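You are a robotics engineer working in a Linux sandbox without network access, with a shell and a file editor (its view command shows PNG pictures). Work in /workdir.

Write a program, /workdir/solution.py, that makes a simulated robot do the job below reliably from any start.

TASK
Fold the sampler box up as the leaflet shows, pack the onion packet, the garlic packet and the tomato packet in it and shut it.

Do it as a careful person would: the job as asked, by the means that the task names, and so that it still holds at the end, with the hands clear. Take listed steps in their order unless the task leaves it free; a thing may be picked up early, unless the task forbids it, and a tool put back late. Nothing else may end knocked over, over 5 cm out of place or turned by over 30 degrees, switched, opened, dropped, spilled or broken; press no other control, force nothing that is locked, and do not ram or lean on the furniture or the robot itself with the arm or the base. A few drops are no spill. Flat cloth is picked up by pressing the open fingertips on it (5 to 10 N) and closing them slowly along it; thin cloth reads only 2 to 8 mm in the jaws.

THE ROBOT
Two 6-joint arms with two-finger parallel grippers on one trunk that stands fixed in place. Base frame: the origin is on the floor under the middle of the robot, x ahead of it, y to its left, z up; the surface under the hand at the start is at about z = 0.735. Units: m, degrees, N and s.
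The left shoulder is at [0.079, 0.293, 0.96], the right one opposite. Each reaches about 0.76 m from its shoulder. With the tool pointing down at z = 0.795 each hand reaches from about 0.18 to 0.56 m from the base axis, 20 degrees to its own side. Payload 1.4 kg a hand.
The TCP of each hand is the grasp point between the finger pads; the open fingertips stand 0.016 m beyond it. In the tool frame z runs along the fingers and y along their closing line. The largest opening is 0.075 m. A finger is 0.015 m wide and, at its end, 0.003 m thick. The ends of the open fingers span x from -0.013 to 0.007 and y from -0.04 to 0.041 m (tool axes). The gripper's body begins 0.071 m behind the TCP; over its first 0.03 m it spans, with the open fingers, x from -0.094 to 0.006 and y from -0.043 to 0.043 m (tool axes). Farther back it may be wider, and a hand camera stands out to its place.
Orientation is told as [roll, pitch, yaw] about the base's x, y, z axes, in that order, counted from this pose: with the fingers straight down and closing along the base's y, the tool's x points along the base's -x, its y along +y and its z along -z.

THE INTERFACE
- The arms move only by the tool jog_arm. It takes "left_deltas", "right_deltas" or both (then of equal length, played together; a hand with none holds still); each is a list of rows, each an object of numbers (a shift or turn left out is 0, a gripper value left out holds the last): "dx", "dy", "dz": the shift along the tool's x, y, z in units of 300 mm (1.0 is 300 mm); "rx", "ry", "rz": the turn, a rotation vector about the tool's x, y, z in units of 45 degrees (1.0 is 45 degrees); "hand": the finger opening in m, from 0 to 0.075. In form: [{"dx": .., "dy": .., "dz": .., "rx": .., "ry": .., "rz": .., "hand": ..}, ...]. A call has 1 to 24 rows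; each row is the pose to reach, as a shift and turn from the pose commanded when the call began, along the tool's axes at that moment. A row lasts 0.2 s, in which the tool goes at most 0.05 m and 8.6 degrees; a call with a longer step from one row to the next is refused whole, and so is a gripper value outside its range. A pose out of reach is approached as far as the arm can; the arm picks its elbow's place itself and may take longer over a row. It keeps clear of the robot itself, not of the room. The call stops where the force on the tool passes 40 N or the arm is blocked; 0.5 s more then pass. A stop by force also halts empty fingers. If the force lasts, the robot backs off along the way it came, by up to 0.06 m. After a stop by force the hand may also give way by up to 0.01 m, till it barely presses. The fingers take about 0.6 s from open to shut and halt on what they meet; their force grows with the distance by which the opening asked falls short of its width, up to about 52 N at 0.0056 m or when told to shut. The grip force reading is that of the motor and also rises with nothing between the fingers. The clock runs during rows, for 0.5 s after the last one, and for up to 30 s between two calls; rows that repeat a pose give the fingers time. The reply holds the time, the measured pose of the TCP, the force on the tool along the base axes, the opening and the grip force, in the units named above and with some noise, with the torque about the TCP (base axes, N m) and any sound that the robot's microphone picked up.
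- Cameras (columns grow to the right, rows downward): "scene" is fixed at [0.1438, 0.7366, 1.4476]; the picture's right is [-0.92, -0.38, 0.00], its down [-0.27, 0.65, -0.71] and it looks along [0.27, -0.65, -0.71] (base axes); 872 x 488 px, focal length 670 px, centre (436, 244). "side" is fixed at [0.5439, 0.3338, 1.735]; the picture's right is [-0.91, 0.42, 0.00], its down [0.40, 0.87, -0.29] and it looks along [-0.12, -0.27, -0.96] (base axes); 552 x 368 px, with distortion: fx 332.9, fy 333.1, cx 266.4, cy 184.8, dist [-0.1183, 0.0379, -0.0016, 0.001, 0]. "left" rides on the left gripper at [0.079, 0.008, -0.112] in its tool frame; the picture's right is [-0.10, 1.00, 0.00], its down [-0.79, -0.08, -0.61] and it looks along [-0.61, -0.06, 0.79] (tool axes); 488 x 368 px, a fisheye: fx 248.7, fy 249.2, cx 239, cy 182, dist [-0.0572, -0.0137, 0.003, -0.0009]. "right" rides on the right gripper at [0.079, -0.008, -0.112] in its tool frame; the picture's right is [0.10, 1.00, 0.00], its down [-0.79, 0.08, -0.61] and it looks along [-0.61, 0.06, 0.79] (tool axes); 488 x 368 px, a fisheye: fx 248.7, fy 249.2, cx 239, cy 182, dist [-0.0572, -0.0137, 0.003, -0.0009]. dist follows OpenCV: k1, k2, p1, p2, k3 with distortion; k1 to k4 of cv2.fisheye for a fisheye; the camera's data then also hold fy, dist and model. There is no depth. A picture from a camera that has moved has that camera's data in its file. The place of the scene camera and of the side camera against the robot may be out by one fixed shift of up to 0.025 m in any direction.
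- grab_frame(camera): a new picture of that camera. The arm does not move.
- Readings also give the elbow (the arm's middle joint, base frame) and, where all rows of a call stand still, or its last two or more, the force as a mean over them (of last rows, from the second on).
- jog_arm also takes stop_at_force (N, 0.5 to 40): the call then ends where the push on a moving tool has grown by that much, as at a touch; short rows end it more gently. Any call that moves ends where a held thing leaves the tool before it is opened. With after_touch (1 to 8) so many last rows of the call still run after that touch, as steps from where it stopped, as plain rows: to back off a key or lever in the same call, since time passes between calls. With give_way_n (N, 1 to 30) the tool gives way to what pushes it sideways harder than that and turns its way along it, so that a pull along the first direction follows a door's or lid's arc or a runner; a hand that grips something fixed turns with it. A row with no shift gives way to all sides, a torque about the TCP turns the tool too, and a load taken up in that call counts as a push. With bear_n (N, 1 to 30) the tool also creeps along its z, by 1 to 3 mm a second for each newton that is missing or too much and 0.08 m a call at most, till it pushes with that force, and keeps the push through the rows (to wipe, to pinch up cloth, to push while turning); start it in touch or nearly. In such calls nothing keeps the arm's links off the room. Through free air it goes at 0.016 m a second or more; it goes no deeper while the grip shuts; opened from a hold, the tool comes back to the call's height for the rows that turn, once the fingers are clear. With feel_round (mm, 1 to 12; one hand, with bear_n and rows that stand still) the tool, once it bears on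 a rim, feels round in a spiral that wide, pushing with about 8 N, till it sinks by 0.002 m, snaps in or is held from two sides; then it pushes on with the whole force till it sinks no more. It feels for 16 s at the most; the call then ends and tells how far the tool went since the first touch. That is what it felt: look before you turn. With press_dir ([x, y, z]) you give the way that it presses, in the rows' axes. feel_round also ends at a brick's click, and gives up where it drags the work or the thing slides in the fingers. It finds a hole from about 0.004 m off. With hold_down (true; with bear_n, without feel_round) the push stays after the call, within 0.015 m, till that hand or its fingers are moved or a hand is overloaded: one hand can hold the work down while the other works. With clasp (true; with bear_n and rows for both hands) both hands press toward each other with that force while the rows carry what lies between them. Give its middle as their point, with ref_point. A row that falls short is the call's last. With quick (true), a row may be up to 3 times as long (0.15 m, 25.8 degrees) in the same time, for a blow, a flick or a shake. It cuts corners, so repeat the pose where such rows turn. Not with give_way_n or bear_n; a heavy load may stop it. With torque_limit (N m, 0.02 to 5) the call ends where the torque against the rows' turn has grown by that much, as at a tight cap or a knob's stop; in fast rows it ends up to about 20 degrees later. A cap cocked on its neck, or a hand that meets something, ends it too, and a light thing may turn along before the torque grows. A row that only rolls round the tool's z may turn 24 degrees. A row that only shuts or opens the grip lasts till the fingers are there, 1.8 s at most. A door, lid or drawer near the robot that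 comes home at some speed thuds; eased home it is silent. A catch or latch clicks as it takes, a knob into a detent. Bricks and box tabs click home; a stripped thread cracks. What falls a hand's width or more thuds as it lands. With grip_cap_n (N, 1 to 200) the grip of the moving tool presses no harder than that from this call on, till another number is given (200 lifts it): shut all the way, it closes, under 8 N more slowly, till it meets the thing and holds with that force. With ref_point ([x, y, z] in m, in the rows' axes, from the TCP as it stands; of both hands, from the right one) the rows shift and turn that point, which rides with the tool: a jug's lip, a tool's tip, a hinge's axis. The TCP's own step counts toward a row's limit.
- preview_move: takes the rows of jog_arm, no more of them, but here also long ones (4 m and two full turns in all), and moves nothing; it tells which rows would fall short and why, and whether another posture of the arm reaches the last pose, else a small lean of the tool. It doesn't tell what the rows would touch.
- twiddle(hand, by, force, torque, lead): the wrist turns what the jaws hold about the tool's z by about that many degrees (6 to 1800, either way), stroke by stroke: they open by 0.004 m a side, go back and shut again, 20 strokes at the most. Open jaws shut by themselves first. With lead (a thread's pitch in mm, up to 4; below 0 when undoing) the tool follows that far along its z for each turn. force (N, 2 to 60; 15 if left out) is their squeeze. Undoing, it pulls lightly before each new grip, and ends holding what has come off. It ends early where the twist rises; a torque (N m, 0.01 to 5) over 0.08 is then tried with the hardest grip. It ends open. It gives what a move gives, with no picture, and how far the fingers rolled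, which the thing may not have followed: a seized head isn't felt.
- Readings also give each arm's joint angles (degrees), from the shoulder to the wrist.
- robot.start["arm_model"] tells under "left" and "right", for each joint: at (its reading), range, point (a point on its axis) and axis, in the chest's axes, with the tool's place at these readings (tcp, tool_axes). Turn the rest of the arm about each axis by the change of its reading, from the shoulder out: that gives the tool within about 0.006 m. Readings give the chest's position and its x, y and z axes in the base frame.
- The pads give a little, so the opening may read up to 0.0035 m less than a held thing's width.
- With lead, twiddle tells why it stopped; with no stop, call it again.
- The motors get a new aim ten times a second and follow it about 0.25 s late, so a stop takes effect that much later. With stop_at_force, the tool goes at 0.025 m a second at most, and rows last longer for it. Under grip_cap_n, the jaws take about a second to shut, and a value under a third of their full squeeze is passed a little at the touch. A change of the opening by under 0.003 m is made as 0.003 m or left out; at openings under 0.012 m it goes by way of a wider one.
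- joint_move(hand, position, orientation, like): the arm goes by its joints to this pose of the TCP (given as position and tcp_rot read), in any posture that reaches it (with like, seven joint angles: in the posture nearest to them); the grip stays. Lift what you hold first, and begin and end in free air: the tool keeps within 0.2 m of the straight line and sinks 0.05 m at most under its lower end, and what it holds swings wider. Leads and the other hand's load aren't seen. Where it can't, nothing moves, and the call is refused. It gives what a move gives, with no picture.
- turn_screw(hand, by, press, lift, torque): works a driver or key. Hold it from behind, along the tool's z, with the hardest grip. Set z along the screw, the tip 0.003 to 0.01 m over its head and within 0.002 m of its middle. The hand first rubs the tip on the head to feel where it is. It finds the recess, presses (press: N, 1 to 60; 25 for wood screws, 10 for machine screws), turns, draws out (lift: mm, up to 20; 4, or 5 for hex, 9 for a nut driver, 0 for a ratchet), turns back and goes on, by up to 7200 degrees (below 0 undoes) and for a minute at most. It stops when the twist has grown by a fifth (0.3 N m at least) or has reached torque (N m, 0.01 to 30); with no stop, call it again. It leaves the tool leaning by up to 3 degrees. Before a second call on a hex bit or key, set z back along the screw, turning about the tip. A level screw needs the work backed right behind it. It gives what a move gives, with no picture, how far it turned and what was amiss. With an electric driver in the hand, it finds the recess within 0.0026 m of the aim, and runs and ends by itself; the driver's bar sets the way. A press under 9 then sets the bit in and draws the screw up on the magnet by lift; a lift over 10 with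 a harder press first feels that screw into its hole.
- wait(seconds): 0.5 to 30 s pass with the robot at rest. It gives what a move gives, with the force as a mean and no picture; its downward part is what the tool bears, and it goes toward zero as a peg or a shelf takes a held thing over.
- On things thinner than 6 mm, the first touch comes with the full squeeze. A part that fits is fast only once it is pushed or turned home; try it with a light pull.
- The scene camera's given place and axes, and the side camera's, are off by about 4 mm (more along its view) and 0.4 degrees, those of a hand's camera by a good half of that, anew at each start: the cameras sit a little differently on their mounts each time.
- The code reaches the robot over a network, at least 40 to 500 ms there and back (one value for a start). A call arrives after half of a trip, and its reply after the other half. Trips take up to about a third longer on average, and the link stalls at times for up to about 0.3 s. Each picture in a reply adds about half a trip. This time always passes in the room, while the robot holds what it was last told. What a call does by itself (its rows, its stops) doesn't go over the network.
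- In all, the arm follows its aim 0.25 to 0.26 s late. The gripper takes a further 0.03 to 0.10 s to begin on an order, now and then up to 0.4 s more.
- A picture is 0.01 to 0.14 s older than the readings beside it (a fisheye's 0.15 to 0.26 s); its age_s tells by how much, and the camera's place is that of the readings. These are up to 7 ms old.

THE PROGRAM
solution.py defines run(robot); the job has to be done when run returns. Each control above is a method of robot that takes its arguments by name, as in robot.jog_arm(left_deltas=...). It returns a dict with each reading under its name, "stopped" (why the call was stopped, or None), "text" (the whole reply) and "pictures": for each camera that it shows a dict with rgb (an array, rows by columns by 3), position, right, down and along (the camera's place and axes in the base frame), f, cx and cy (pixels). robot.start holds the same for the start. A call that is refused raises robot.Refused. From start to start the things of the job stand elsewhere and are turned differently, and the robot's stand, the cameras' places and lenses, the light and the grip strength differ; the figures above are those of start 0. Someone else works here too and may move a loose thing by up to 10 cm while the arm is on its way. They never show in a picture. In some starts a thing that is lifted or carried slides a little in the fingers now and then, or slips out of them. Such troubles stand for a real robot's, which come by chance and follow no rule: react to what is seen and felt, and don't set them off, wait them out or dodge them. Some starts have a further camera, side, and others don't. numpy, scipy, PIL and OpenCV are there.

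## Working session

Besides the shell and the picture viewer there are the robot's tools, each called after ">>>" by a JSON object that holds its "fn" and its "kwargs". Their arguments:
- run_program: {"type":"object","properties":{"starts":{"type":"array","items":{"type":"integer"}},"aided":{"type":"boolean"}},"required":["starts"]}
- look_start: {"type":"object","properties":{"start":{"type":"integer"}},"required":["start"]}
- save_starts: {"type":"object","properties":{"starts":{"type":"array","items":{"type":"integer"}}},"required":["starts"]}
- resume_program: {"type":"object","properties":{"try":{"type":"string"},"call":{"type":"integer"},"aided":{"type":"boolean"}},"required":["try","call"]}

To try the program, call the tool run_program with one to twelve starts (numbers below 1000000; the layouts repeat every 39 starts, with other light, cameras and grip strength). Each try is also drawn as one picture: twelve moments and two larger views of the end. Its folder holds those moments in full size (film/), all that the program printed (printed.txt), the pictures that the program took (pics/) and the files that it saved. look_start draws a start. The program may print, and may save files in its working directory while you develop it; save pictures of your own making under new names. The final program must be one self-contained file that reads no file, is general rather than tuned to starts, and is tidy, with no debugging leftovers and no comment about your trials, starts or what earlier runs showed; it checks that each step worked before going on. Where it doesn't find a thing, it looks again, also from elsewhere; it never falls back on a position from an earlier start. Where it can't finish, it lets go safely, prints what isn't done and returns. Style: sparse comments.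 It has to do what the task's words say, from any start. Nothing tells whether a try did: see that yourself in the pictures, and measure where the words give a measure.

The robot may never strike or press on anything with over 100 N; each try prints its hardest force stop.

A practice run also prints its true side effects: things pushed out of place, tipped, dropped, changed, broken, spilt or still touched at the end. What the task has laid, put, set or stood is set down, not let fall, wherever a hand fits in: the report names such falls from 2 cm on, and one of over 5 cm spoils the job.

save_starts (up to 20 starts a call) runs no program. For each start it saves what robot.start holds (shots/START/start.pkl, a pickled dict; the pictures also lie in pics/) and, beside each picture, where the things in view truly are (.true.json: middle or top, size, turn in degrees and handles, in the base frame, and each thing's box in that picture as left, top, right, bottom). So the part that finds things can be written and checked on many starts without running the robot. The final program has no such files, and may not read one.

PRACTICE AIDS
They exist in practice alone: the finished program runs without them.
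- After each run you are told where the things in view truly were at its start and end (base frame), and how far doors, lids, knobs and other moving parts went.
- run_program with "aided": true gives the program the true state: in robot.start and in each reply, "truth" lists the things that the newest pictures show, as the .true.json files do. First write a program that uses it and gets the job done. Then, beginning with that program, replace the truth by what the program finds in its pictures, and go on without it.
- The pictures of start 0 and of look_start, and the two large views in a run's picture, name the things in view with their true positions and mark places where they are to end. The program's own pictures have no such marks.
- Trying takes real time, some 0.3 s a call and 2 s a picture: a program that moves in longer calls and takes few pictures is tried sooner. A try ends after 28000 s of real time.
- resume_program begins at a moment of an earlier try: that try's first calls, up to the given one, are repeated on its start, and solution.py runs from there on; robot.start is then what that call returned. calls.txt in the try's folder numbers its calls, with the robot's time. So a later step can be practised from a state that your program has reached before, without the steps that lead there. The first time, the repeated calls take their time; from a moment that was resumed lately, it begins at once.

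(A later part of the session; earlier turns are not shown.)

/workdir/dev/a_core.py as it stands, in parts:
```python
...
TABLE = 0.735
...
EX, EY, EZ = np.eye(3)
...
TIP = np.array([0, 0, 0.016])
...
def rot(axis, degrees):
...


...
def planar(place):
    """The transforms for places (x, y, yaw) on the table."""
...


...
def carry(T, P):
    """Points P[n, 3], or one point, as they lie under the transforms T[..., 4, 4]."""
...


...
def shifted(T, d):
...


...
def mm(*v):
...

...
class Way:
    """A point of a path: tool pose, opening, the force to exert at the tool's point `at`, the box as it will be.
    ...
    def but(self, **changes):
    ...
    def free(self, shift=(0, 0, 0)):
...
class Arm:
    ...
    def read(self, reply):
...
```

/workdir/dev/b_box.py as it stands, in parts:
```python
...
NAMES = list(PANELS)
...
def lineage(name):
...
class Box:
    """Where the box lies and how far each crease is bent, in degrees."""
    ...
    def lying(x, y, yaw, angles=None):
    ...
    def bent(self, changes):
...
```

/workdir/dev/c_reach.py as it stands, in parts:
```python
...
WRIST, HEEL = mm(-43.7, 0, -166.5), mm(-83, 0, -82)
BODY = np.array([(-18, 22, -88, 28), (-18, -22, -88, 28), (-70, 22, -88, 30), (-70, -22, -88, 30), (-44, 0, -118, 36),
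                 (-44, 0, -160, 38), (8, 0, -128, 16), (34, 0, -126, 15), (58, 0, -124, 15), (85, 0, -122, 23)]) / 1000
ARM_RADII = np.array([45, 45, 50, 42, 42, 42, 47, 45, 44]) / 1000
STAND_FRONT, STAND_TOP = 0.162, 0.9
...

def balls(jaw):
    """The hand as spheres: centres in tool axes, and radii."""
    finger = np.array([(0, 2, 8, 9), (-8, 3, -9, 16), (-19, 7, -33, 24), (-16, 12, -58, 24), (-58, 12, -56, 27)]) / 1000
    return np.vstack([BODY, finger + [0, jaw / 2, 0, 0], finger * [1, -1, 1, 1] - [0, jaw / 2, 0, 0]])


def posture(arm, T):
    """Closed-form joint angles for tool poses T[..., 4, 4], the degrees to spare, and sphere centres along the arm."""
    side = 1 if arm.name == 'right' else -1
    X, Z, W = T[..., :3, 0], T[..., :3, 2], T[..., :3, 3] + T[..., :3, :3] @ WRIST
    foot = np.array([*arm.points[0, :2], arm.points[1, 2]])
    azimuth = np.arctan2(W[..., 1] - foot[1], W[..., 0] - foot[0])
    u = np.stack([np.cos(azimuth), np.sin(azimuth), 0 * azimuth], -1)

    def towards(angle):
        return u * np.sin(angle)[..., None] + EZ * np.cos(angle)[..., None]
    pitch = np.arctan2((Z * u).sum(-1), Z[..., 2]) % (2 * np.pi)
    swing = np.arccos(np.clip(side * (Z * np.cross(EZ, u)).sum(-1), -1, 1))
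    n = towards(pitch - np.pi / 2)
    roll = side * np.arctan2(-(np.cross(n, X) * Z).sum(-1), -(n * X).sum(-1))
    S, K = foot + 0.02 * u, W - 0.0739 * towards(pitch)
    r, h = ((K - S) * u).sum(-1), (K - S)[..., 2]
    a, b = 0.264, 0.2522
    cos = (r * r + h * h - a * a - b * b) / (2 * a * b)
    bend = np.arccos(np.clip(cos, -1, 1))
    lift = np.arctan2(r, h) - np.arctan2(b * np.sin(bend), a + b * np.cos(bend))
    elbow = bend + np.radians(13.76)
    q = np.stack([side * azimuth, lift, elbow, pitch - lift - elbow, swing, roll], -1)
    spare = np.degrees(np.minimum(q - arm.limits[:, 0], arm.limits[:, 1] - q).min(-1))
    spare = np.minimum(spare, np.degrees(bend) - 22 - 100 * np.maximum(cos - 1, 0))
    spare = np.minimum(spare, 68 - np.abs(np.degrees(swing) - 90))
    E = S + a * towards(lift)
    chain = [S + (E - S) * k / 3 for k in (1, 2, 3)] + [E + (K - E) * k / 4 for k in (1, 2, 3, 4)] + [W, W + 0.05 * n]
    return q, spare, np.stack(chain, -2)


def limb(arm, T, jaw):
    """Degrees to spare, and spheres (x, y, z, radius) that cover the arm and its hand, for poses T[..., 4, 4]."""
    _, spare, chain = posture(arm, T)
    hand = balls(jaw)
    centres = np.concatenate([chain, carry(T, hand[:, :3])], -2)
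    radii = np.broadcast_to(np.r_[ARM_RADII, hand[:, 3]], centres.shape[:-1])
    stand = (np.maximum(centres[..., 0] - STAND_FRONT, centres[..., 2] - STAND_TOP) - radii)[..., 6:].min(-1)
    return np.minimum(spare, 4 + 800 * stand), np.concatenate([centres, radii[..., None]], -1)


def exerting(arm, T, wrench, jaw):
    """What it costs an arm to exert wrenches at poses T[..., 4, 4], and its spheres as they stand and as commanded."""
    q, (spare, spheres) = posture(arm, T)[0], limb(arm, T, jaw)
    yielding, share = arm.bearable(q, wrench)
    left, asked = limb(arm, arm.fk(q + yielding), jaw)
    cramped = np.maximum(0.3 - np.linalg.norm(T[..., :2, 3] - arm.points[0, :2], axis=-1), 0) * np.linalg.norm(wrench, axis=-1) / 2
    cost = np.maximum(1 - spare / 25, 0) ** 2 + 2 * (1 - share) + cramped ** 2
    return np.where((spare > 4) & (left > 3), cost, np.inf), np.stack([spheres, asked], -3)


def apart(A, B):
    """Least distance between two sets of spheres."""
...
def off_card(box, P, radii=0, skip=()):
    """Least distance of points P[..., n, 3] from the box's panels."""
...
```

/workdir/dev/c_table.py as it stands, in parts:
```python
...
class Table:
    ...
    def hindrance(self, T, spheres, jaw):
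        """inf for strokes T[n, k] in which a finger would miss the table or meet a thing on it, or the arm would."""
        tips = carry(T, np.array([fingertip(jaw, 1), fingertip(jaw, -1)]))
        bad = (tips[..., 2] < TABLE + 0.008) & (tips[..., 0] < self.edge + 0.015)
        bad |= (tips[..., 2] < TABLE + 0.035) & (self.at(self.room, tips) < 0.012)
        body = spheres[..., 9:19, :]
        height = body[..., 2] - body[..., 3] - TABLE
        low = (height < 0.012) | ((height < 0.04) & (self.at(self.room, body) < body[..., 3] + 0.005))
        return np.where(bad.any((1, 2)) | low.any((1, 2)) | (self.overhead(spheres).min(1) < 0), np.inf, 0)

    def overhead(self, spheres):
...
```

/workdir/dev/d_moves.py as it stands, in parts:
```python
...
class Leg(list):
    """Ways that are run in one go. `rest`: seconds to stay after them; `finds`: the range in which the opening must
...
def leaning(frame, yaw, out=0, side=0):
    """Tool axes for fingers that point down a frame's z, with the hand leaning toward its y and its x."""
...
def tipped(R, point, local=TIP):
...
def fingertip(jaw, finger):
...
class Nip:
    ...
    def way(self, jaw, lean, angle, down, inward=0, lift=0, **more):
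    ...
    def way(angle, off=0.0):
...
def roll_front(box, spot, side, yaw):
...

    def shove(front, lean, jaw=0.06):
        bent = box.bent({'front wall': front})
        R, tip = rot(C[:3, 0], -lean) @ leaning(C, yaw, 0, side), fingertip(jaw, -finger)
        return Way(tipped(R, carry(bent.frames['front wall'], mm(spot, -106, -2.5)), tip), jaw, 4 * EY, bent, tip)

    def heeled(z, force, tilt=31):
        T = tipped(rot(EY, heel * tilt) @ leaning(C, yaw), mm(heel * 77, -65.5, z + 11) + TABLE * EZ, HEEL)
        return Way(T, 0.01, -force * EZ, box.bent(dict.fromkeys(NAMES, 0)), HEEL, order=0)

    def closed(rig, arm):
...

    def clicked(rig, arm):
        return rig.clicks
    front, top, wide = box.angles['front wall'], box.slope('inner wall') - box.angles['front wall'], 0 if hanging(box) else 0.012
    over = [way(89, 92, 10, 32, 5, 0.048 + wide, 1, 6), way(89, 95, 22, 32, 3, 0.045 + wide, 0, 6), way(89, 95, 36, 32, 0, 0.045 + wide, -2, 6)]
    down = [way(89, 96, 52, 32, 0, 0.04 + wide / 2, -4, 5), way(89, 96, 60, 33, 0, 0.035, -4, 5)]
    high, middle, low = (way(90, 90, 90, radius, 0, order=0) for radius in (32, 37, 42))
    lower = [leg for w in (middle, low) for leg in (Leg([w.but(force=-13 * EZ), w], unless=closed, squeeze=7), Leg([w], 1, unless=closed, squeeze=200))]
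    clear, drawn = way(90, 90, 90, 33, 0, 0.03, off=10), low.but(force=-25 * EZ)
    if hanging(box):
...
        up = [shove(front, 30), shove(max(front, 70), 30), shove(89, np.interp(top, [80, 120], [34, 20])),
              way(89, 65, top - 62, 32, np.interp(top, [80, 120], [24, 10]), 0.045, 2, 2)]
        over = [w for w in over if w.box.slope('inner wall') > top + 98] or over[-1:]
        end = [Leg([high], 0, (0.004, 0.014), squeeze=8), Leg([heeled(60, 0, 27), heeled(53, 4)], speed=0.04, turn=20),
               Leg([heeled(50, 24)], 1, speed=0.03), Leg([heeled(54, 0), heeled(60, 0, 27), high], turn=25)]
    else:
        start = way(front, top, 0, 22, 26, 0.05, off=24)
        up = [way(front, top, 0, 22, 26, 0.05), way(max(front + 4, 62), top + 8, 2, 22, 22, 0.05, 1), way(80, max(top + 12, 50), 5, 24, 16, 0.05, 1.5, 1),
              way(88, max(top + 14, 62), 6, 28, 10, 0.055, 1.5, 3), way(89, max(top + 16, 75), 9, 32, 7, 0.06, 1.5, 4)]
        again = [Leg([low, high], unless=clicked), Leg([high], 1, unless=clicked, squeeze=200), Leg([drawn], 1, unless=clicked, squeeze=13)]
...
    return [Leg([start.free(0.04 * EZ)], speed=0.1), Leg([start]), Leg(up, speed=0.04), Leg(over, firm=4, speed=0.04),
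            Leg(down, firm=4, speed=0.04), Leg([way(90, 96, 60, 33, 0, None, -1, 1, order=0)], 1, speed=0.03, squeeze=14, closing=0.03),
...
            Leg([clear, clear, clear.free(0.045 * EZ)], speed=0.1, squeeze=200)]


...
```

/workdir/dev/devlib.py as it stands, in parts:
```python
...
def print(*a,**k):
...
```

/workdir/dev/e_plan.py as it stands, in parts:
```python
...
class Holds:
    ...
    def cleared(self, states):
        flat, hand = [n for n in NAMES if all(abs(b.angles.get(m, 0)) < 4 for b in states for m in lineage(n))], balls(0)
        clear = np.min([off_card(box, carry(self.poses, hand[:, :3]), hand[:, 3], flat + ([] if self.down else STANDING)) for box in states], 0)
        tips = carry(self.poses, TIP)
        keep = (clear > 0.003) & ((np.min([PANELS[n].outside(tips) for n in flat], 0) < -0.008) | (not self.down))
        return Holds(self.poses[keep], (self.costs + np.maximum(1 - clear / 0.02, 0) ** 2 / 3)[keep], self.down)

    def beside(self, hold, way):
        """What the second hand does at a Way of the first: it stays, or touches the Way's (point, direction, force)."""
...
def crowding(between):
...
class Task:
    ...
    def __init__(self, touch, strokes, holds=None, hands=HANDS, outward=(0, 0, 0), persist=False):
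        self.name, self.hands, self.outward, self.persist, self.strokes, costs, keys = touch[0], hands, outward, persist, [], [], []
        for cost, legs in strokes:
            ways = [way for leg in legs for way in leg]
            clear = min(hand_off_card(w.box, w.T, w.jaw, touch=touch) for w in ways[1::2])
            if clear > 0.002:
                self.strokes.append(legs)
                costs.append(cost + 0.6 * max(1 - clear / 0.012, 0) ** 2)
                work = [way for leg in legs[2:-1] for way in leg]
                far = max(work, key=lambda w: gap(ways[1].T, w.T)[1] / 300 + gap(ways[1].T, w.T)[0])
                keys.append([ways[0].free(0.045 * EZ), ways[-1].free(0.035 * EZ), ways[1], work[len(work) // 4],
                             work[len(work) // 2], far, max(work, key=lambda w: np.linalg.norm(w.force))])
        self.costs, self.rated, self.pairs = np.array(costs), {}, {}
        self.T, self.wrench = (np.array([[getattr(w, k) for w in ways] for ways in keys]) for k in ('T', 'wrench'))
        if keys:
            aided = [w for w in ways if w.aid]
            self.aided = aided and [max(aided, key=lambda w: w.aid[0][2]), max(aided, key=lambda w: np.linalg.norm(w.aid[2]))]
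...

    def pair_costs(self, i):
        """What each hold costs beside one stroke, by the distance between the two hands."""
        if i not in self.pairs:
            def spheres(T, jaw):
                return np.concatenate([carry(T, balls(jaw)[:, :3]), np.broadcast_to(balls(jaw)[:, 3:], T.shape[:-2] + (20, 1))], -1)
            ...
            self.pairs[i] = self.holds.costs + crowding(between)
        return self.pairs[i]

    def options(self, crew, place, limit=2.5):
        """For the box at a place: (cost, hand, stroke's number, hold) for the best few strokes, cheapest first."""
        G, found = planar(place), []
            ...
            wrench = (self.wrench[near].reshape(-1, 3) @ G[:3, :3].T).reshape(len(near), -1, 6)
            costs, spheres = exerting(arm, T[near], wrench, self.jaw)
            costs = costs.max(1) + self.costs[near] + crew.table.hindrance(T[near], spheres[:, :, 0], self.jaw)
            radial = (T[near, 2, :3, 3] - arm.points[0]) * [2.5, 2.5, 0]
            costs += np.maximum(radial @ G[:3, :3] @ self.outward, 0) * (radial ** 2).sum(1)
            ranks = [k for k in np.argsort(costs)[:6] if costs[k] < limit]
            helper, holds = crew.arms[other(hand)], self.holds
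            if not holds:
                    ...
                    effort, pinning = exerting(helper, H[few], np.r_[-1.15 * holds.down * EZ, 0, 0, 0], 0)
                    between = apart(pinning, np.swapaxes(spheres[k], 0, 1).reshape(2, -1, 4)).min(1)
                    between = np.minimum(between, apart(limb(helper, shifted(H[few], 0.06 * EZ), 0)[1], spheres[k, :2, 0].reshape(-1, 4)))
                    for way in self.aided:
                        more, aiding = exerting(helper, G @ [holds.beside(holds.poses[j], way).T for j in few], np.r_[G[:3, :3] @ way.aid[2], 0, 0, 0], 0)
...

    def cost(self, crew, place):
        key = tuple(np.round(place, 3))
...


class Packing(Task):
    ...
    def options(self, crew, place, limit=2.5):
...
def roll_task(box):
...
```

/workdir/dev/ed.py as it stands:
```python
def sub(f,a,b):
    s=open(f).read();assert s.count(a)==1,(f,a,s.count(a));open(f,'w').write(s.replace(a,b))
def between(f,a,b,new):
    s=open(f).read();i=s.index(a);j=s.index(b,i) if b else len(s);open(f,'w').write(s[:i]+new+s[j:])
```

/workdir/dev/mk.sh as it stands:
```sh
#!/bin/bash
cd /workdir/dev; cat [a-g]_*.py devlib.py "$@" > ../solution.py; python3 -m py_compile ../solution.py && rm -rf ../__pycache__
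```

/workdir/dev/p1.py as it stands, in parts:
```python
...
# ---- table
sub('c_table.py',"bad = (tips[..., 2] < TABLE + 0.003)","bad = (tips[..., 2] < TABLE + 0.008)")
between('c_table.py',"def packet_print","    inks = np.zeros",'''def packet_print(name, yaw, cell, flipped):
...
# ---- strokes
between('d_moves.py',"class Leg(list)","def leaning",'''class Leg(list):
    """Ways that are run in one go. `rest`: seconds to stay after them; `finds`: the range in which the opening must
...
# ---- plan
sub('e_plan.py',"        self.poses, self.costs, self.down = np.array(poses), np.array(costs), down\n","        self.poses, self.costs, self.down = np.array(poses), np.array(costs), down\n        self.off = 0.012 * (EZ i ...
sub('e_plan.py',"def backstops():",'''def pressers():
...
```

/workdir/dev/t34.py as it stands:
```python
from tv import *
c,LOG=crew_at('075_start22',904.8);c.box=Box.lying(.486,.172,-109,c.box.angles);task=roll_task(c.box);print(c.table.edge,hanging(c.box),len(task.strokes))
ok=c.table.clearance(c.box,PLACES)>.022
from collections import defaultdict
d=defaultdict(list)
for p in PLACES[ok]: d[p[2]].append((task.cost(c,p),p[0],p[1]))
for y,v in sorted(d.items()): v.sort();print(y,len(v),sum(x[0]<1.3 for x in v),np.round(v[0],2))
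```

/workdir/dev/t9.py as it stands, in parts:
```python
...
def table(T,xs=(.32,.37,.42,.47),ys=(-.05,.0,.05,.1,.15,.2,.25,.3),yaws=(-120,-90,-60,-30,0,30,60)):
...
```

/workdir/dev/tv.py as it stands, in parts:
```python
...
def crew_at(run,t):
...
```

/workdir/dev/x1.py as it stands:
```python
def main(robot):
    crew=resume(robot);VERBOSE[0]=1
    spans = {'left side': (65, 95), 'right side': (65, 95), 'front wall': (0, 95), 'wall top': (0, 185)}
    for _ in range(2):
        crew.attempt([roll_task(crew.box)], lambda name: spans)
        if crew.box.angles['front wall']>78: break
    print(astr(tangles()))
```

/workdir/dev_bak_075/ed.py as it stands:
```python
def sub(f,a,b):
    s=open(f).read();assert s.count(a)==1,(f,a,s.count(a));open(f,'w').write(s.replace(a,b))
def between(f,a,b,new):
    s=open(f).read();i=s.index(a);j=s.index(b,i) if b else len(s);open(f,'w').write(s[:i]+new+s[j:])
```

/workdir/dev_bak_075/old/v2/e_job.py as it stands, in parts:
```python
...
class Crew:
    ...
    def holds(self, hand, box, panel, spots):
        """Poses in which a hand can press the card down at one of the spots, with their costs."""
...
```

```bash
cd /workdir/dev && python3 - <<'E'
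from ed import *
between('c_reach.py','def balls(jaw):','def posture','''def balls(T, jaw):
    """The hand at poses T[..., 4, 4] as spheres (x, y, z, radius)."""
    spread = np.multiply.outer(jaw, np.outer([0] * 10 + [0.5] * 5 + [-0.5] * 5, EY))
    centres = carry(T, HAND[:, :3] + spread)
    return np.concatenate([centres, np.broadcast_to(HAND[:, 3:], centres.shape[:-1] + (1,))], -1)


''')
sub('c_reach.py',"ARM_RADII =","""FINGER = np.array([(0, 2, 8, 9), (-8, 3, -9, 16), (-19, 7, -33, 24), (-16, 12, -58, 24), (-58, 12, -56, 27)]) / 1000
HAND = np.vstack([BODY, FINGER, FINGER * [1, -1, 1, 1]])
ARM_RADII =""")
between('c_reach.py','def limb(','def exerting','''def limb(arm, T, jaw):
    """Degrees to spare, and spheres that cover the arm and its hand, for poses T[..., 4, 4]."""
    _, spare, chain = posture(arm, T)
    links = np.concatenate([chain, np.broadcast_to(ARM_RADII[:, None], chain.shape[:-1] + (1,))], -1)
    spheres = np.concatenate([links, balls(T, jaw)], -2)
    stand = (np.maximum(spheres[..., 0] - STAND_FRONT, spheres[..., 2] - STAND_TOP) - spheres[..., 3])[..., 6:].min(-1)
    return np.minimum(spare, 4 + 800 * stand), spheres


''')
sub('e_plan.py',"for m in lineage(n))], balls(0)","for m in lineage(n))], balls(self.poses, 0)")
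sub('e_plan.py',"off_card(box, carry(self.poses, hand[:, :3]), hand[:, 3], flat","off_card(box, hand[..., :3], HAND[:, 3], flat")
between('e_plan.py','''            def spheres(T, jaw):''','''        return self.pairs[i]''','''            between = apart(balls(self.holds.poses, 0), balls(self.T[i], self.jaws)[self.held].reshape(-1, 4))
            self.pairs[i] = self.holds.costs + crowding(between)
''')
between('e_plan.py','''            aided = [w for w in ways if w.aid]''','''    def pair_costs''','''            self.jaws = np.array([min(w.jaw + 0.025, keys[0][2].jaw) for w in keys[0]])
            self.held = np.array([True, not self.strokes[0][-1][-1].aid] + [not w.aid for w in keys[0][2:]])
            self.holds = holds and holds.cleared([w.box for w in keys[0][2:6]])

    def aided(self, i):
        """The Ways of a stroke at which the second hand, having left its hold, is highest and pushes hardest."""
        ways = [way for leg in self.strokes[i] for way in leg if way.aid]
        return ways and [max(ways, key=lambda w: w.aid[0][2]), max(ways[::-1], key=lambda w: np.linalg.norm(w.aid[2]))]

''')
sub('e_plan.py',"exerting(arm, T[near], wrench, self.jaw)","exerting(arm, T[near], wrench, self.jaws)")
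sub('e_plan.py',"spheres[:, :, 0], self.jaw)","spheres[:, :, 0], self.jaws[0])")
sub('e_plan.py',"np.swapaxes(spheres[k], 0, 1).reshape(2, -1, 4)","np.swapaxes(spheres[k, self.held], 0, 1).reshape(2, -1, 4)")
sub('e_plan.py',"spheres[k, :2, 0].reshape(-1, 4)))","spheres[k, :1 + self.held[1], 0].reshape(-1, 4)))")
sub('e_plan.py',"for way in self.aided:","for way in self.aided(near[k]):")
sub('d_moves.py',"    def shove(front, lean, jaw=0.06):","    def shove(front, lean, jaw=0.075):")
sub('d_moves.py',"shove(89, np.interp(top, [80, 120], [34, 20])),","shove(89, lean), shove(89, lean, 0.055)]")
between('d_moves.py',"\n              way(89, 65, top - 62","\n        over = [w for w","")
sub('d_moves.py',"start = shove(front, 30).free(-0.018 * EY)","start, lean = shove(front, 30).free(-0.018 * EY), np.interp(top, [80, 120], [36, 22])")
between('d_moves.py',"        end = [Leg([high], 0, (0.004","    else:\n        start = way(front, top","""        end = [Leg([high, aside(high, 0, 40)], 0, (0.004, 0.014), squeeze=8), Leg([aside(high), heeled(66, 0, 27), heeled(58, 4)], turn=20),
               Leg([heeled(55, 24)], 1, speed=0.03), Leg([heeled(58, 0), heeled(66, 0, 27), aside(high)], turn=25)]
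        leave = [aside(way) for way in leave]
""")
sub('d_moves.py',"""    def heeled(z, force, tilt=31):
        T = tipped(rot(EY, heel * tilt) @ leaning(C, yaw), mm(heel * 77, -65.5, z + 11) + TABLE * EZ, HEEL)
        return Way(T, 0.01, -force * EZ, box.bent(dict.fromkeys(NAMES, 0)), HEEL, order=0)
""","""    def aside(way, x=30, y=90):
        return way.but(aid=(mm(heel * x, y, 75) + TABLE * EZ, -EZ, np.zeros(3)))

    def heeled(z, force, tilt=31):
        T = tipped(rot(EY, heel * tilt) @ leaning(C, yaw), mm(heel * 77, -65.5, z + 11) + TABLE * EZ, HEEL)
        return aside(Way(T, 0.01, -force * EZ, box.bent(dict.fromkeys(NAMES, 0)), HEEL, order=0))
""")
sub('d_moves.py',"""0.03, off=10), low.but(force=-25 * EZ)
""","""0.03, off=10), low.but(force=-25 * EZ)
    leave = [clear, clear, clear.free(0.045 * EZ)]
""")
sub('d_moves.py',"""*lower, *end,
            Leg([clear, clear, clear.free(0.045 * EZ)], speed=0.1, squeeze=200)]""","""*lower, *end,
            Leg(leave, speed=0.1, squeeze=200)]""")
E
sed -n '/^def roll_front/,/^def press/p' d_moves.py | tail -32;python3 t34.py | awk '$3>0 || $4!="[9."';  ./mk.sh x1.py st.py;python3 tl.py ../runs/078_start7 848 866 F,T,I 10,-6 | cut -c1-130
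```

```text
    def closed(rig, arm):
        return 0.004 < arm.opening < 0.012

    def clicked(rig, arm):
        return rig.clicks
    front, top, wide = box.angles['front wall'], box.slope('inner wall') - box.angles['front wall'], 0 if hanging(box) else 0.012
    over = [way(89, 92, 10, 32, 5, 0.048 + wide, 1, 6), way(89, 95, 22, 32, 3, 0.045 + wide, 0, 6), way(89, 95, 36, 32, 0, 0.045 + wide, -2, 6)]
    down = [way(89, 96, 52, 32, 0, 0.04 + wide / 2, -4, 5), way(89, 96, 60, 33, 0, 0.035, -4, 5)]
    high, middle, low = (way(90, 90, 90, radius, 0, order=0) for radius in (32, 37, 42))
    lower = [leg for w in (middle, low) for leg in (Leg([w.but(force=-13 * EZ), w], unless=closed, squeeze=7), Leg([w], 1, unless=closed, squeeze=200))]
    clear, drawn = way(90, 90, 90, 33, 0, 0.03, off=10), low.but(force=-25 * EZ)
    leave = [clear, clear, clear.free(0.045 * EZ)]
    if hanging(box):
        start, lean = shove(front, 30).free(-0.018 * EY), np.interp(top, [80, 120], [36, 22])
        up = [shove(front, 30), shove(max(front, 70), 30), shove(89, lean), shove(89, lean, 0.055)]
        over = [w for w in over if w.box.slope('inner wall') > top + 98] or over[-1:]
        end = [Leg([high, aside(high, 0, 40)], 0, (0.004, 0.014), squeeze=8), Leg([aside(high), heeled(66, 0, 27), heeled(58, 4)], turn=20),
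               Leg([heeled(55, 24)], 1, speed=0.03), Leg([heeled(58, 0), heeled(66, 0, 27), aside(high)], turn=25)]
        leave = [aside(way) for way in leave]
    else:
        start = way(front, top, 0, 22, 26, 0.05, off=24)
        up = [way(front, top, 0, 22, 26, 0.05), way(max(front + 4, 62), top + 8, 2, 22, 22, 0.05, 1), way(80, max(top + 12, 50), 5, 24, 16, 0.05, 1.5, 1),
              way(88, max(top + 14, 62), 6, 28, 10, 0.055, 1.5, 3), way(89, max(top + 16, 75), 9, 32, 7, 0.06, 1.5, 4)]
        again = [Leg([low, high], unless=clicked), Leg([high], 1, unless=clicked, squeeze=200), Leg([drawn], 1, unless=clicked, squeeze=13)]
        end = [Leg([drawn], 1, (0.004, 0.014), squeeze=11), *again, Leg([low])]
    return [Leg([start.free(0.04 * EZ)], speed=0.1), Leg([start]), Leg(up, speed=0.04), Leg(over, firm=4, speed=0.04),
            Leg(down, firm=4, speed=0.04), Leg([way(90, 96, 60, 33, 0, None, -1, 1, order=0)], 1, speed=0.03, squeeze=14, closing=0.03),
            Leg([high], 0.5, speed=0.03, squeeze=28), Leg([high] * 4, 1, squeeze=200), *lower, *end,
            Leg(leave, speed=0.1, squeeze=200)]


def press(box, R, point, force):
0.374 True 12
848.8 374,135,736 -161 0 F91 T59 I121 | l 35,-66,18 j8.2 g52 e-4,-1,1 F-3,3,0 | r 35,43,0 j0.0 g0 e5,3,-5 F6,3,18
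850.5 374,135,736 -161 0 F91 T59 I121 | l 35,-66,18 j8.2 g51 e-4,-1,1 F-4,4,-1 | r 34,43,0 j0.0 g0 e5,3,-5 F5,2,18
851.7 374,135,736 -161 0 F90 T59 I120 | l 35,-67,18 j8.8 g12 e-4,-1,1 F-2,3,-1 | r 34,43,0 j0.0 g0 e5,3,-5 F5,2,18
854.4 379,138,737 -164 0 F90 T68 I112 | l 39,-67,27 j9.3 g11 e-11,-5,4 F12,-5,13 | r 34,44,0 j0.0 g0 e1,1,-5 F3,2,17
856.9 379,138,736 -164 0 F90 T80 I100 | l 41,-67,24 j9.3 g11 e-9,-5,4 F7,-3,30 | r 33,44,0 j0.0 g0 e0,1,-5 F2,1,17 heard: click, c
858.6 379,138,736 -164 0 F90 T81 I100 | l 41,-67,24 j9.3 g12 e-10,-5,4 F7,-2,30 | r 33,44,0 j0.0 g0 e0,1,-5 F4,1,17
862.0 379,138,736 -164 0 F90 T81 I99 | l 36,-66,20 j9.4 g10 e-12,-4,3 F-8,0,1 | r 34,44,0 j0.0 g0 e1,1,-5 F2,1,17
864.1 379,138,736 -164 0 F90 T80 I99 | l 44,-66,60 j30.2 g0 e-4,-4,0 F1,-1,-4 | r 34,44,0 j0.0 g0 e1,1,-5 F2,0,18
```

```bash
cd /workdir/dev && python3 - <<'E'
from ed import *
sub('d_moves.py',"Leg([aside(high), heeled(66, 0, 27), heeled(58, 4)], turn=20)","Leg([aside(high.but(force=-4 * EZ)), heeled(63, 4, 27), heeled(57, 5)], turn=20)")
sub('d_moves.py',"Leg([heeled(58, 0), heeled(66, 0, 27), aside(high)], turn=25)]","Leg([heeled(57, 0)])]")
sub('d_moves.py',"        leave = [aside(way) for way in leave]\n","        loose = heeled(57, 0).but(jaw=0.026, order=None)\n        leave = [loose, loose, aside(loose.free(0.04 * EZ))]\n")
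E
cat > t36.py <<'E'
from tv import *
np.set_printoptions(precision=2,suppress=True,linewidth=200)
c,LOG=crew_at('075_start22',904.8);c.box=Box.lying(.486,.172,-109,c.box.angles);task=roll_task(c.box)
G=planar(c.box.place);H=task.holds.poses;R=c.arms['right'];reach=np.minimum(posture(R,G@H)[1],posture(R,shifted(G@H,.06*EZ))[1])>4
print(task.held,task.jaws,[(round(o[0],2),o[2]) for o in task.options(c,c.box.place,40)])
for i in range(len(task.strokes)):
    pc=task.pair_costs(i)[reach];j=pc.argmin();h=H[reach][j];e,pin=exerting(R,G@h[None],np.r_[0,0,-20.7,0,0,0],0)
    w=task.aided(i)[0];A=task.holds.beside(h,w).T
    print(i,task.T[i,2,:3,0],task.costs[i].round(2),pc[j].round(2),e,carry(h,TIP)*1e3,h[:3,2],[int(apart(balls(h,0),b)*1e3) for b in balls(task.T[i],task.jaws)],posture(R,G@A)[1].round(),int(apart(balls(A,0),balls(task.T[i],task.jaws).reshape(-1,4))*1e3))
E
python3 t36.py
```

```text
[ True False  True  True  True False False] [0.07 0.05 0.07 0.07 0.04 0.04 0.04] []
0 [ 0.91  0.2  -0.35] 0.28 inf [1.52] [-30.    15.   739.72] [-0.41  0.41 -0.82] [-8, -32, -11, -44, -34, -29, -29] -7.0 -31
1 [-0.96 -0.14  0.24] 0.25 inf [1.52] [-30.    15.   739.72] [-0.41  0.41 -0.82] [-12, -48, -25, -46, -42, -34, -34] -7.0 -31
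2 [ 0.96  0.14 -0.24] 0.13 inf [1.52] [-30.    15.   739.72] [-0.41  0.41 -0.82] [-7, -32, -14, -47, -35, -29, -29] -7.0 -31
3 [-0.99 -0.07  0.12] 0.03 inf [1.52] [-30.    15.   739.72] [-0.41  0.41 -0.82] [-12, -48, -23, -38, -39, -34, -34] -7.0 -31
4 [ 0.99  0.07 -0.12] 0.03 inf [1.52] [-30.    15.   739.72] [-0.41  0.41 -0.82] [-6, -32, -19, -42, -34, -29, -29] -7.0 -31
5 [-1.  0.  0.] 0.0 inf [1.52] [-30.    15.   739.72] [-0.41  0.41 -0.82] [-11, -48, -23, -36, -38, -34, -34] -7.0 -32
6 [ 1. -0. -0.] 0.0 inf [1.52] [-30.    15.   739.72] [-0.41  0.41 -0.82] [-6, -32, -26, -36, -37, -29, -29] -7.0 -36
7 [-0.99  0.07 -0.12] 0.03 1.51 [0.94] [ 55.    40.   742.02] [-0.57 -0.   -0.82] [83, -8, 52, 10, 15, 15, 15] 7.0 11
8 [ 0.99 -0.07  0.12] 0.03 inf [1.52] [-30.    15.   739.72] [-0.41  0.41 -0.82] [-5, -32, -30, -36, -35, -29, -29] -7.0 -47
9 [-0.96  0.14 -0.24] 0.13 0.87 [0.94] [ 55.    40.   742.02] [-0.57 -0.   -0.82] [85, -8, 61, 19, 26, 15, 15] 7.0 11
10 [ 0.96 -0.14  0.24] 0.18 1.26 [0.94] [ 55.    40.   742.02] [-0.57 -0.   -0.82] [36, 19, 44, 13, 27, 30, 36] 7.0 25
11 [-0.91  0.2  -0.35] 0.28 0.62 [0.94] [ 55.    40.   742.02] [-0.57 -0.   -0.82] [86, -8, 70, 29, 38, 15, 15] 7.0 11
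```

```bash
cd /workdir/dev && python3 - <<'E'
from ed import *
sub('e_plan.py',"ranks = [k for k in np.argsort(costs)[:6] if costs[k] < limit]","ranks = [k for k in np.argsort(costs)[:12 if self.persist else 6] if costs[k] < limit]")
E
python3 t36.py | head -1; python3 t34.py | awk '$3>0 || $4!="[9."'
```

```text
[ True False  True  True  True False False] [0.07 0.05 0.07 0.07 0.04 0.04 0.04] []
0.374 True 12
```

```bash
cd /workdir/dev && cat >> t36.py <<'E'
L=c.arms['left']
for i in (9,10,11):
    pc=task.pair_costs(i)[reach];j=pc.argmin();h=H[reach][j];e,pin=exerting(R,G@h[None],np.r_[0,0,-20.7,0,0,0],0)
    wrench=(task.wrench[i].reshape(-1,3)@G[:3,:3].T).reshape(-1,6);cs,sp=exerting(L,G@task.T[i],wrench,task.jaws)
    w=task.aided(i)[0];m,aid=exerting(R,G@task.holds.beside(h,w).T[None],np.zeros(6),0)
    print(i,cs,(apart(pin[0][None],sp)*1e3).round().T,m,(apart(aid[0,0][None],sp[:,0])*1e3).round())
E
python3 t36.py | tail -6
```

```text
9 [0.17 0.   0.17 0.09 0.09 0.   0.  ] [[ 86. -19.  61.  19.  26. -22. -22.]
 [124.  -8.  94.  53.  53. -17. -17.]] [0.53] [ 60. -24.  69.  32.  35. -31. -31.]
10 [0. 0. 0. 0. 0. 0. 0.] [[36. 19. 44. 14. 28. 30. 36.]
 [71. 39. 33. 43. 33. 48. 62.]] [0.53] [39. 26. 64. 32. 33. 34. 32.]
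11 [0.44 0.   0.44 0.24 0.24 0.   0.  ] [[ 87. -19.  70.  29.  39. -22. -22.]
 [129.  -8. 103.  63.  65. -17. -17.]] [0.53] [ 69. -24.  75.  41.  44. -31. -31.]
```

```bash
cd /workdir/dev && cat >> t36.py <<'E'
i=10;j=task.pair_costs(i)[reach].argmin();h=H[reach][j];e,pin=exerting(R,G@h[None],np.r_[0,0,-20.7,0,0,0],0)
wrench=(task.wrench[i].reshape(-1,3)@G[:3,:3].T).reshape(-1,6);cs,sp=exerting(L,G@task.T[i],wrench,task.jaws)
print(c.table.hindrance((G@task.T[i])[None],sp[None,:,0],.075),c.table.hindrance((G@h)[None,None],pin[:,:1],0),c.table.overhead(pin[:,:1]),apart(limb(R,shifted(G@h,.06*EZ),0)[1],sp[0,0]))
E
python3 t36.py | tail -1; sed -n '/def options(self, crew, place, limit=2.5):/,/return sorted/p' e_plan.py | head -40 | tail -22
```

```text
[inf] [0.] [[0.39]] 0.03794495083132421
            elif ranks and len(holds.poses):
                H = G @ holds.poses
                spare = np.minimum(posture(helper, H)[1], posture(helper, shifted(H, 0.06 * EZ))[1])
                reach = np.where(spare > 4, np.maximum(1 - spare / 25, 0) ** 2, np.inf)
                for k in ranks:
                    rough = reach + self.pair_costs(near[k])
                    few = np.argsort(rough)[:90:2]
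                    few = few[rough[few] + costs[k] < min([limit] + [f[0] + 0.3 for f in found])]
                    if not len(few):
                        continue
                    effort, pinning = exerting(helper, H[few], np.r_[-1.15 * holds.down * EZ, 0, 0, 0], 0)
                    between = apart(pinning, np.swapaxes(spheres[k, self.held], 0, 1).reshape(2, -1, 4)).min(1)
                    between = np.minimum(between, apart(limb(helper, shifted(H[few], 0.06 * EZ), 0)[1], spheres[k, :1 + self.held[1], 0].reshape(-1, 4)))
                    for way in self.aided(near[k]):
                        more, aiding = exerting(helper, G @ [holds.beside(holds.poses[j], way).T for j in few], np.r_[G[:3, :3] @ way.aid[2], 0, 0, 0], 0)
                        effort, between = np.maximum(effort, more), np.minimum(between, apart(aiding[:, 0], spheres[k, :, 0].reshape(-1, 4)))
                    total = costs[k] + effort + holds.costs[few] + crowding(between)
                    total += crew.table.hindrance(H[few, None], pinning[:, :1], 0)
                    found += [(total[j], hand, near[k], holds.poses[few[j]]) for j in np.argsort(total)[:2] if total[j] < limit]
        return sorted(found, key=lambda f: f[0])
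    def options(self, crew, place, limit=2.5):
        spheres = limb(crew.arms[self.hands[0]], self.fetching, 0.075)[1]
```

```bash
cd /workdir/dev && cat >> t36.py <<'E'
for k in range(7): print(k,c.table.hindrance((G@task.T[i,k])[None,None],sp[None,k:k+1,0],.075),carry(G@task.T[i,k],np.array([fingertip(.075,1),fingertip(.075,-1)])).round(3).tolist())
E
python3 t36.py | tail -7
```

```text
0 [0.] [[0.365, 0.169, 0.847], [0.426, 0.148, 0.885]]
1 [0.] [[0.374, 0.163, 0.837], [0.445, 0.139, 0.837]]
2 [0.] [[0.365, 0.169, 0.762], [0.426, 0.148, 0.8]]
3 [0.] [[0.376, 0.165, 0.757], [0.447, 0.141, 0.757]]
4 [0.] [[0.375, 0.166, 0.752], [0.446, 0.141, 0.752]]
5 [inf] [[0.375, 0.166, 0.742], [0.446, 0.141, 0.742]]
6 [0.] [[0.374, 0.163, 0.76], [0.445, 0.139, 0.76]]
```

```bash
cd /workdir/dev && python3 - <<'E'
from ed import *
sub('c_table.py',"tips = carry(T, np.array([fingertip(jaw, 1), fingertip(jaw, -1)]))","tips = carry(T, TIP + np.multiply.outer(jaw, [EY / 2, -EY / 2]))")
sub('e_plan.py',"spheres[:, :, 0], self.jaws[0])","spheres[:, :, 0], self.jaws)")
E
python3 t36.py | head -1; python3 t34.py | awk '$3>0 || $4!="[9."'; ./mk.sh x1.py st.py
```

```text
[ True False  True  True  True False False] [0.07 0.05 0.07 0.07 0.04 0.04 0.04] []
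0.374 True 12
```

>>> {"fn": "resume_program", "kwargs": {"try": "075_start22", "call": 600, "aided": true}}

```text
start 22: the program ran to its end; ended at 931 s after 16 calls; force stops 0; side effects: none; picture: runs/079_start22/film.png
truly, at the start (base frame, m): sampler box middle [0.524, 0.219, 0.736], turned -37.0 degrees; onion packet middle [0.43, -0.214, 0.751], turned 82.0 degrees; sampler box inside top [0.525, 0.221, 0.738], turned -37.0 degrees; garlic packet middle [0.438, -0.126, 0.751], turned 85.0 degrees; tomato packet middle [0.446, -0.039, 0.751], turned 88.0 degrees; sampler box left front ear middle [0.371, 0.215, 0.736], turned to -0.0 degrees (shut 90.0, open 0.0); sampler box left side middle [0.428, 0.291, 0.736], turned to 0.0 degrees (shut 90.0, open 0.0); sampler box wall top middle [0.453, 0.123, 0.736], turned to -0.0 degrees (shut 90.0, open 0.0); sampler box front wall middle [0.469, 0.145, 0.736], turned to -0.0 degrees (shut 90.0, open 0.0); sampler box inner wall middle [0.437, 0.102, 0.736], turned to 0.0 degrees (shut 90.0, open 0.0); sampler box left back ear middle [0.483, 0.365, 0.736], turned to 0.0 degrees (shut 90.0, open 0.0); sampler box back wall middle [0.58, 0.294, 0.736], turned to -0.0 degrees (shut 90.0, open 0.0); sampler box right front ear middle [0.564, 0.072, 0.736], turned to -0.0 degrees (shut 90.0, open 0.0); sampler box right side middle [0.621, 0.148, 0.736], turned to 0.0 degrees (shut 90.0, open 0.0); sampler box left lid wing middle [0.545, 0.432, 0.736], turned to 0.0 degrees (shut 90.0, open 0.0); sampler box lid middle [0.632, 0.364, 0.736], turned to -0.0 degrees (shut 90.0, open 0.0)
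truly, at the end (base frame, m): sampler box middle [0.469, 0.166, 0.736], turned -109.0 degrees; onion packet middle [0.43, -0.214, 0.751], turned 82.0 degrees; sampler box inside top [0.47, 0.165, 0.738], turned -109.0 degrees; garlic packet middle [0.438, -0.126, 0.751], turned 85.0 degrees; tomato packet middle [0.446, -0.039, 0.751], turned 88.0 degrees; sampler box inner wall middle [0.395, 0.191, 0.789], turned to 71.5 degrees (shut 90.0, open 0.0); sampler box wall top middle [0.375, 0.198, 0.777], turned to 33.3 degrees (shut 90.0, open 0.0); sampler box front wall middle [0.389, 0.193, 0.755], turned to 51.0 degrees (shut 90.0, open 0.0); sampler box left front ear middle [0.425, 0.256, 0.764], turned to 81.3 degrees (shut 90.0, open 0.0); sampler box right front ear middle [0.379, 0.12, 0.764], turned to 79.9 degrees (shut 90.0, open 0.0); sampler box left side middle [0.501, 0.26, 0.76], turned to 82.5 degrees (shut 90.0, open 0.0); sampler box right side middle [0.437, 0.071, 0.76], turned to 80.7 degrees (shut 90.0, open 0.0); sampler box left back ear middle [0.564, 0.213, 0.763], turned to 68.1 degrees (shut 90.0, open 0.0); sampler box right back ear middle [0.516, 0.07, 0.764], turned to 68.0 degrees (shut 90.0, open 0.0); sampler box back wall middle [0.557, 0.136, 0.737], turned to 0.1 degrees (shut 90.0, open 0.0); packet tray middle [0.438, -0.126, 0.74], turned -5.0 degrees
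truly, parts that move: sampler box left front ear turns from 90 (shut) to 0 (open) degrees: -0 at the start, -0 to 81.3 on the way, 81.3 at the end; sampler box left side turns from 90 (shut) to 0 (open) degrees: 0 at the start, 0 to 82.5 on the way, 82.5 at the end; sampler box wall top turns from 90 (shut) to 0 (open) degrees: -0 at the start, -0 to 33.3 on the way, 33.3 at the end; sampler box front wall turns from 90 (shut) to 0 (open) degrees: -0 at the start, -0 to 51 on the way, 51 at the end; sampler box inner wall turns from 90 (shut) to 0 (open) degrees: 0 at the start, 0 to 71.5 on the way, 71.5 at the end; sampler box left back ear turns from 90 (shut) to 0 (open) degrees: 0 at the start, 0 to 68.1 on the way, 68.1 at the end; sampler box back wall turns from 90 (shut) to 0 (open) degrees: -0 at the start, -0 to 0.1 on the way, 0.1 at the end; sampler box right front ear turns from 90 (shut) to 0 (open) degrees: -0 at the start, -0 to 79.9 on the way, 79.9 at the end
```

```bash
cd /workdir/dev && cut -c1-200 ../runs/079_start22/log.txt
```

```text
mark r t 904.8
! no way to get at the inner wall LS82? RS81? LB68? RB68? LF81? RF80? F51? T33? I72? t 904.8
  = LS85/82 RS79/81 F50/51 T45/33 | off: LF68/81 RF69/80 I54/72 | 469,166,-109 err 17,6,0 tilt 0 cpu 6.3
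! no way to get at the inner wall LS82 RS81 LB68 RB68 LF81 RF80 F51 T33 I72 t 914.7
  = LS85/82 RS80/81 F50/51 T42/33 | off: LF68/81 RF69/80 I57/72 | 469,166,-109 err 17,6,0 tilt 0 cpu 6.1
LS82 RS81 LB68 RB68 LF81 RF80 F51 T33 I72
```

```bash
cd /workdir/dev && cat >> t36.py <<'E'
import re
src=open('e_plan.py').read();a=src.index('    def options(self, crew, place, limit=2.5):');b=src.index('    def cost(')
body=src[a:b].replace("                    found += [(total[j]","                    print(hand,near[k],costs[k].round(2),len(few),effort.round(2)[:6],between.round(3)[:6],total.round(2)[:6])\n                    found += [(total[j]").replace("            helper, holds =","            print(hand,near,costs,ranks)\n            helper, holds =")
exec('class X:\n'+body);X.options(task,c,c.box.place,40)
E
python3 t36.py | tail -8 | cut -c1-250
```

```text
4 [0.] [[0.375, 0.166, 0.752], [0.446, 0.141, 0.752]]
5 [inf] [[0.375, 0.166, 0.742], [0.446, 0.141, 0.742]]
6 [0.] [[0.374, 0.163, 0.76], [0.445, 0.139, 0.76]]
left [ 0  1  2  3  4  5  6  7  8  9 10 11] [0.42 0.25 0.14 0.03 0.03 0.   0.   0.07 0.03 0.3  0.18 0.73] [np.int64(6), np.int64(5), np.int64(3), np.int64(4), np.int64(8), np.int64(7), np.int64(2), np.int64(10), np.int64(1), np.int64(9), np.int64(0), 
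left 7 0.07 1 [inf] [-0.03] [inf]
left 10 0.18 1 [inf] [0.01] [inf]
left 9 0.3 2 [ inf 0.88] [-0.03 -0.06] [inf inf]
left 11 0.73 3 [1.   0.88  inf] [-0.05 -0.06 -0.03] [inf inf inf]
```

```bash
cd /workdir/dev && python3 - <<'E'
from ed import *
sub('e_plan.py',"few = np.argsort(rough)[:90:2]","few = np.r_[np.argsort(rough)[:12], np.argsort(rough)[12:84:2]]")
E
python3 t36.py | head -1; python3 t34.py | awk '$3>0 || $4!="[9."'; ./mk.sh x1.py st.py
```

```text
[ True False  True  True  True False False] [0.07 0.05 0.07 0.07 0.04 0.04 0.04] []
0.374 True 12
```

```bash
cd /workdir/dev && python3 t36.py | tail -4 | cut -c1-250; python3 t36.py | grep "^10 " | cut -c1-220
```

```text
left 7 0.07 1 [inf] [-0.03] [inf]
left 10 0.18 2 [inf inf] [ 0.01 -0.03] [inf inf]
left 9 0.3 3 [ inf 1.02 0.88] [-0.03 -0.05 -0.06] [inf inf inf]
left 11 0.73 5 [1.   1.02 0.88  inf  inf] [-0.05 -0.05 -0.06 -0.03 -0.03] [inf inf inf inf inf]
10 [ 0.96 -0.14  0.24] 0.18 1.26 [0.94] [ 55.    40.   742.02] [-0.57 -0.   -0.82] [36, 19, 44, 13, 27, 30, 36] 7.0 25
10 [0. 0. 0. 0. 0. 0. 0.] [[36. 19. 44. 14. 28. 30. 36.]
```

```bash
cd /workdir/dev && python3 - <<'E'
from ed import *
between('d_moves.py',"    def aside(way","    def heeled","")
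sub('d_moves.py',"return aside(Way(T, 0.01, -force * EZ, box.bent(dict.fromkeys(NAMES, 0)), HEEL, order=0))","return Way(T, 0.01, -force * EZ, box.bent(dict.fromkeys(NAMES, 0)), HEEL, order=0)")
between('d_moves.py',"        end = [Leg([high, aside","    else:\n        start = way(front, top","""        end = [Leg([high], 0, (0.004, 0.014), squeeze=8), Leg([heeled(63, 2, 27), heeled(57, 5)], turn=20),
               Leg([heeled(55, 24)], 1, speed=0.03), Leg([heeled(57, 0)])]
        clear = heeled(57, 0).but(jaw=0.026, order=None)
""")
sub('d_moves.py',"    leave = [clear, clear, clear.free(0.045 * EZ)]\n","")
sub('d_moves.py',"Leg(leave, speed=0.1, squeeze=200)]","Leg([clear, clear, clear.free(0.045 * EZ)], speed=0.1, squeeze=200)]")
sub('e_plan.py',"balls(self.T[i], self.jaws)[self.held].reshape","balls(self.T[i], self.jaws).reshape")
sub('e_plan.py',"            self.held = np.array([True, not self.strokes[0][-1][-1].aid] + [not w.aid for w in keys[0][2:]])\n","""            aided = [w for w in ways if w.aid]
            self.aided = aided and [max(aided, key=lambda w: w.aid[0][2]), max(aided, key=lambda w: np.linalg.norm(w.aid[2]))]
""")
between('e_plan.py',"    def aided(self, i):","    def pair_costs","")
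sub('e_plan.py',"spheres[k, self.held]","spheres[k]")
sub('e_plan.py',"spheres[k, :1 + self.held[1], 0]","spheres[k, :2, 0]")
sub('e_plan.py',"for way in self.aided(near[k]):","for way in self.aided:")
E
python3 t34.py | awk '$3>0 || $4!="[9."'; ./mk.sh x1.py st.py
```

```text
0.374 True 12
-108.0 10 0 [2.4 0.5 0.2]
```

>>> {"fn": "resume_program", "kwargs": {"try": "075_start22", "call": 600, "aided": true}}

```text
start 22: the program ran to its end; ended at 1022 s after 67 calls; force stops 0; side effects: none; picture: runs/080_start22/film.png
truly, at the start (base frame, m): sampler box middle [0.524, 0.219, 0.736], turned -37.0 degrees; onion packet middle [0.43, -0.214, 0.751], turned 82.0 degrees; sampler box inside top [0.525, 0.221, 0.738], turned -37.0 degrees; garlic packet middle [0.438, -0.126, 0.751], turned 85.0 degrees; tomato packet middle [0.446, -0.039, 0.751], turned 88.0 degrees; sampler box left front ear middle [0.371, 0.215, 0.736], turned to -0.0 degrees (shut 90.0, open 0.0); sampler box left side middle [0.428, 0.291, 0.736], turned to 0.0 degrees (shut 90.0, open 0.0); sampler box wall top middle [0.453, 0.123, 0.736], turned to -0.0 degrees (shut 90.0, open 0.0); sampler box front wall middle [0.469, 0.145, 0.736], turned to -0.0 degrees (shut 90.0, open 0.0); sampler box inner wall middle [0.437, 0.102, 0.736], turned to 0.0 degrees (shut 90.0, open 0.0); sampler box left back ear middle [0.483, 0.365, 0.736], turned to 0.0 degrees (shut 90.0, open 0.0); sampler box back wall middle [0.58, 0.294, 0.736], turned to -0.0 degrees (shut 90.0, open 0.0); sampler box right front ear middle [0.564, 0.072, 0.736], turned to -0.0 degrees (shut 90.0, open 0.0); sampler box right side middle [0.621, 0.148, 0.736], turned to 0.0 degrees (shut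 90.0, open 0.0); sampler box left lid wing middle [0.545, 0.432, 0.736], turned to 0.0 degrees (shut 90.0, open 0.0); sampler box lid middle [0.632, 0.364, 0.736], turned to -0.0 degrees (shut 90.0, open 0.0)
truly, at the end (base frame, m): sampler box middle [0.478, 0.171, 0.736], turned -112.0 degrees; onion packet middle [0.43, -0.214, 0.751], turned 82.0 degrees; sampler box inside top [0.48, 0.171, 0.738], turned -112.0 degrees; garlic packet middle [0.438, -0.126, 0.751], turned 85.0 degrees; tomato packet middle [0.446, -0.039, 0.751], turned 88.0 degrees; sampler box inner wall middle [0.406, 0.201, 0.789], turned to 71.9 degrees (shut 90.0, open 0.0); sampler box wall top middle [0.387, 0.208, 0.777], turned to 34.4 degrees (shut 90.0, open 0.0); sampler box front wall middle [0.401, 0.203, 0.755], turned to 51.0 degrees (shut 90.0, open 0.0); sampler box right front ear middle [0.386, 0.131, 0.764], turned to 79.9 degrees (shut 90.0, open 0.0); sampler box left front ear middle [0.44, 0.263, 0.764], turned to 81.3 degrees (shut 90.0, open 0.0); sampler box right side middle [0.441, 0.078, 0.76], turned to 80.6 degrees (shut 90.0, open 0.0); sampler box left side middle [0.516, 0.264, 0.76], turned to 82.5 degrees (shut 90.0, open 0.0); sampler box right back ear middle [0.52, 0.072, 0.764], turned to 67.9 degrees (shut 90.0, open 0.0); sampler box left back ear middle [0.577, 0.213, 0.763], turned to 68.0 degrees (shut 90.0, open 0.0); sampler box back wall middle [0.564, 0.137, 0.737], turned to 0.2 degrees (shut 90.0, open 0.0); packet tray middle [0.438, -0.126, 0.74], turned -5.0 degrees
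truly, parts that move: sampler box left front ear turns from 90 (shut) to 0 (open) degrees: -0 at the start, -0 to 93.5 on the way, 81.3 at the end; sampler box left side turns from 90 (shut) to 0 (open) degrees: 0 at the start, 0 to 88 on the way, 82.5 at the end; sampler box wall top turns from 90 (shut) to 0 (open) degrees: -0 at the start, -0 to 60.9 on the way, 34.4 at the end; sampler box front wall turns from 90 (shut) to 0 (open) degrees: -0 at the start, -0 to 90.6 on the way, 51 at the end; sampler box inner wall turns from 90 (shut) to 0 (open) degrees: 0 at the start, 0 to 122.1 on the way, 71.9 at the end; sampler box left back ear turns from 90 (shut) to 0 (open) degrees: 0 at the start, 0 to 68.1 on the way, 68 at the end; sampler box back wall turns from 90 (shut) to 0 (open) degrees: -0 at the start, -0 to 0.3 on the way, 0.2 at the end; sampler box right front ear turns from 90 (shut) to 0 (open) degrees: -0 at the start, -0 to 93.5 on the way, 79.9 at the end
```

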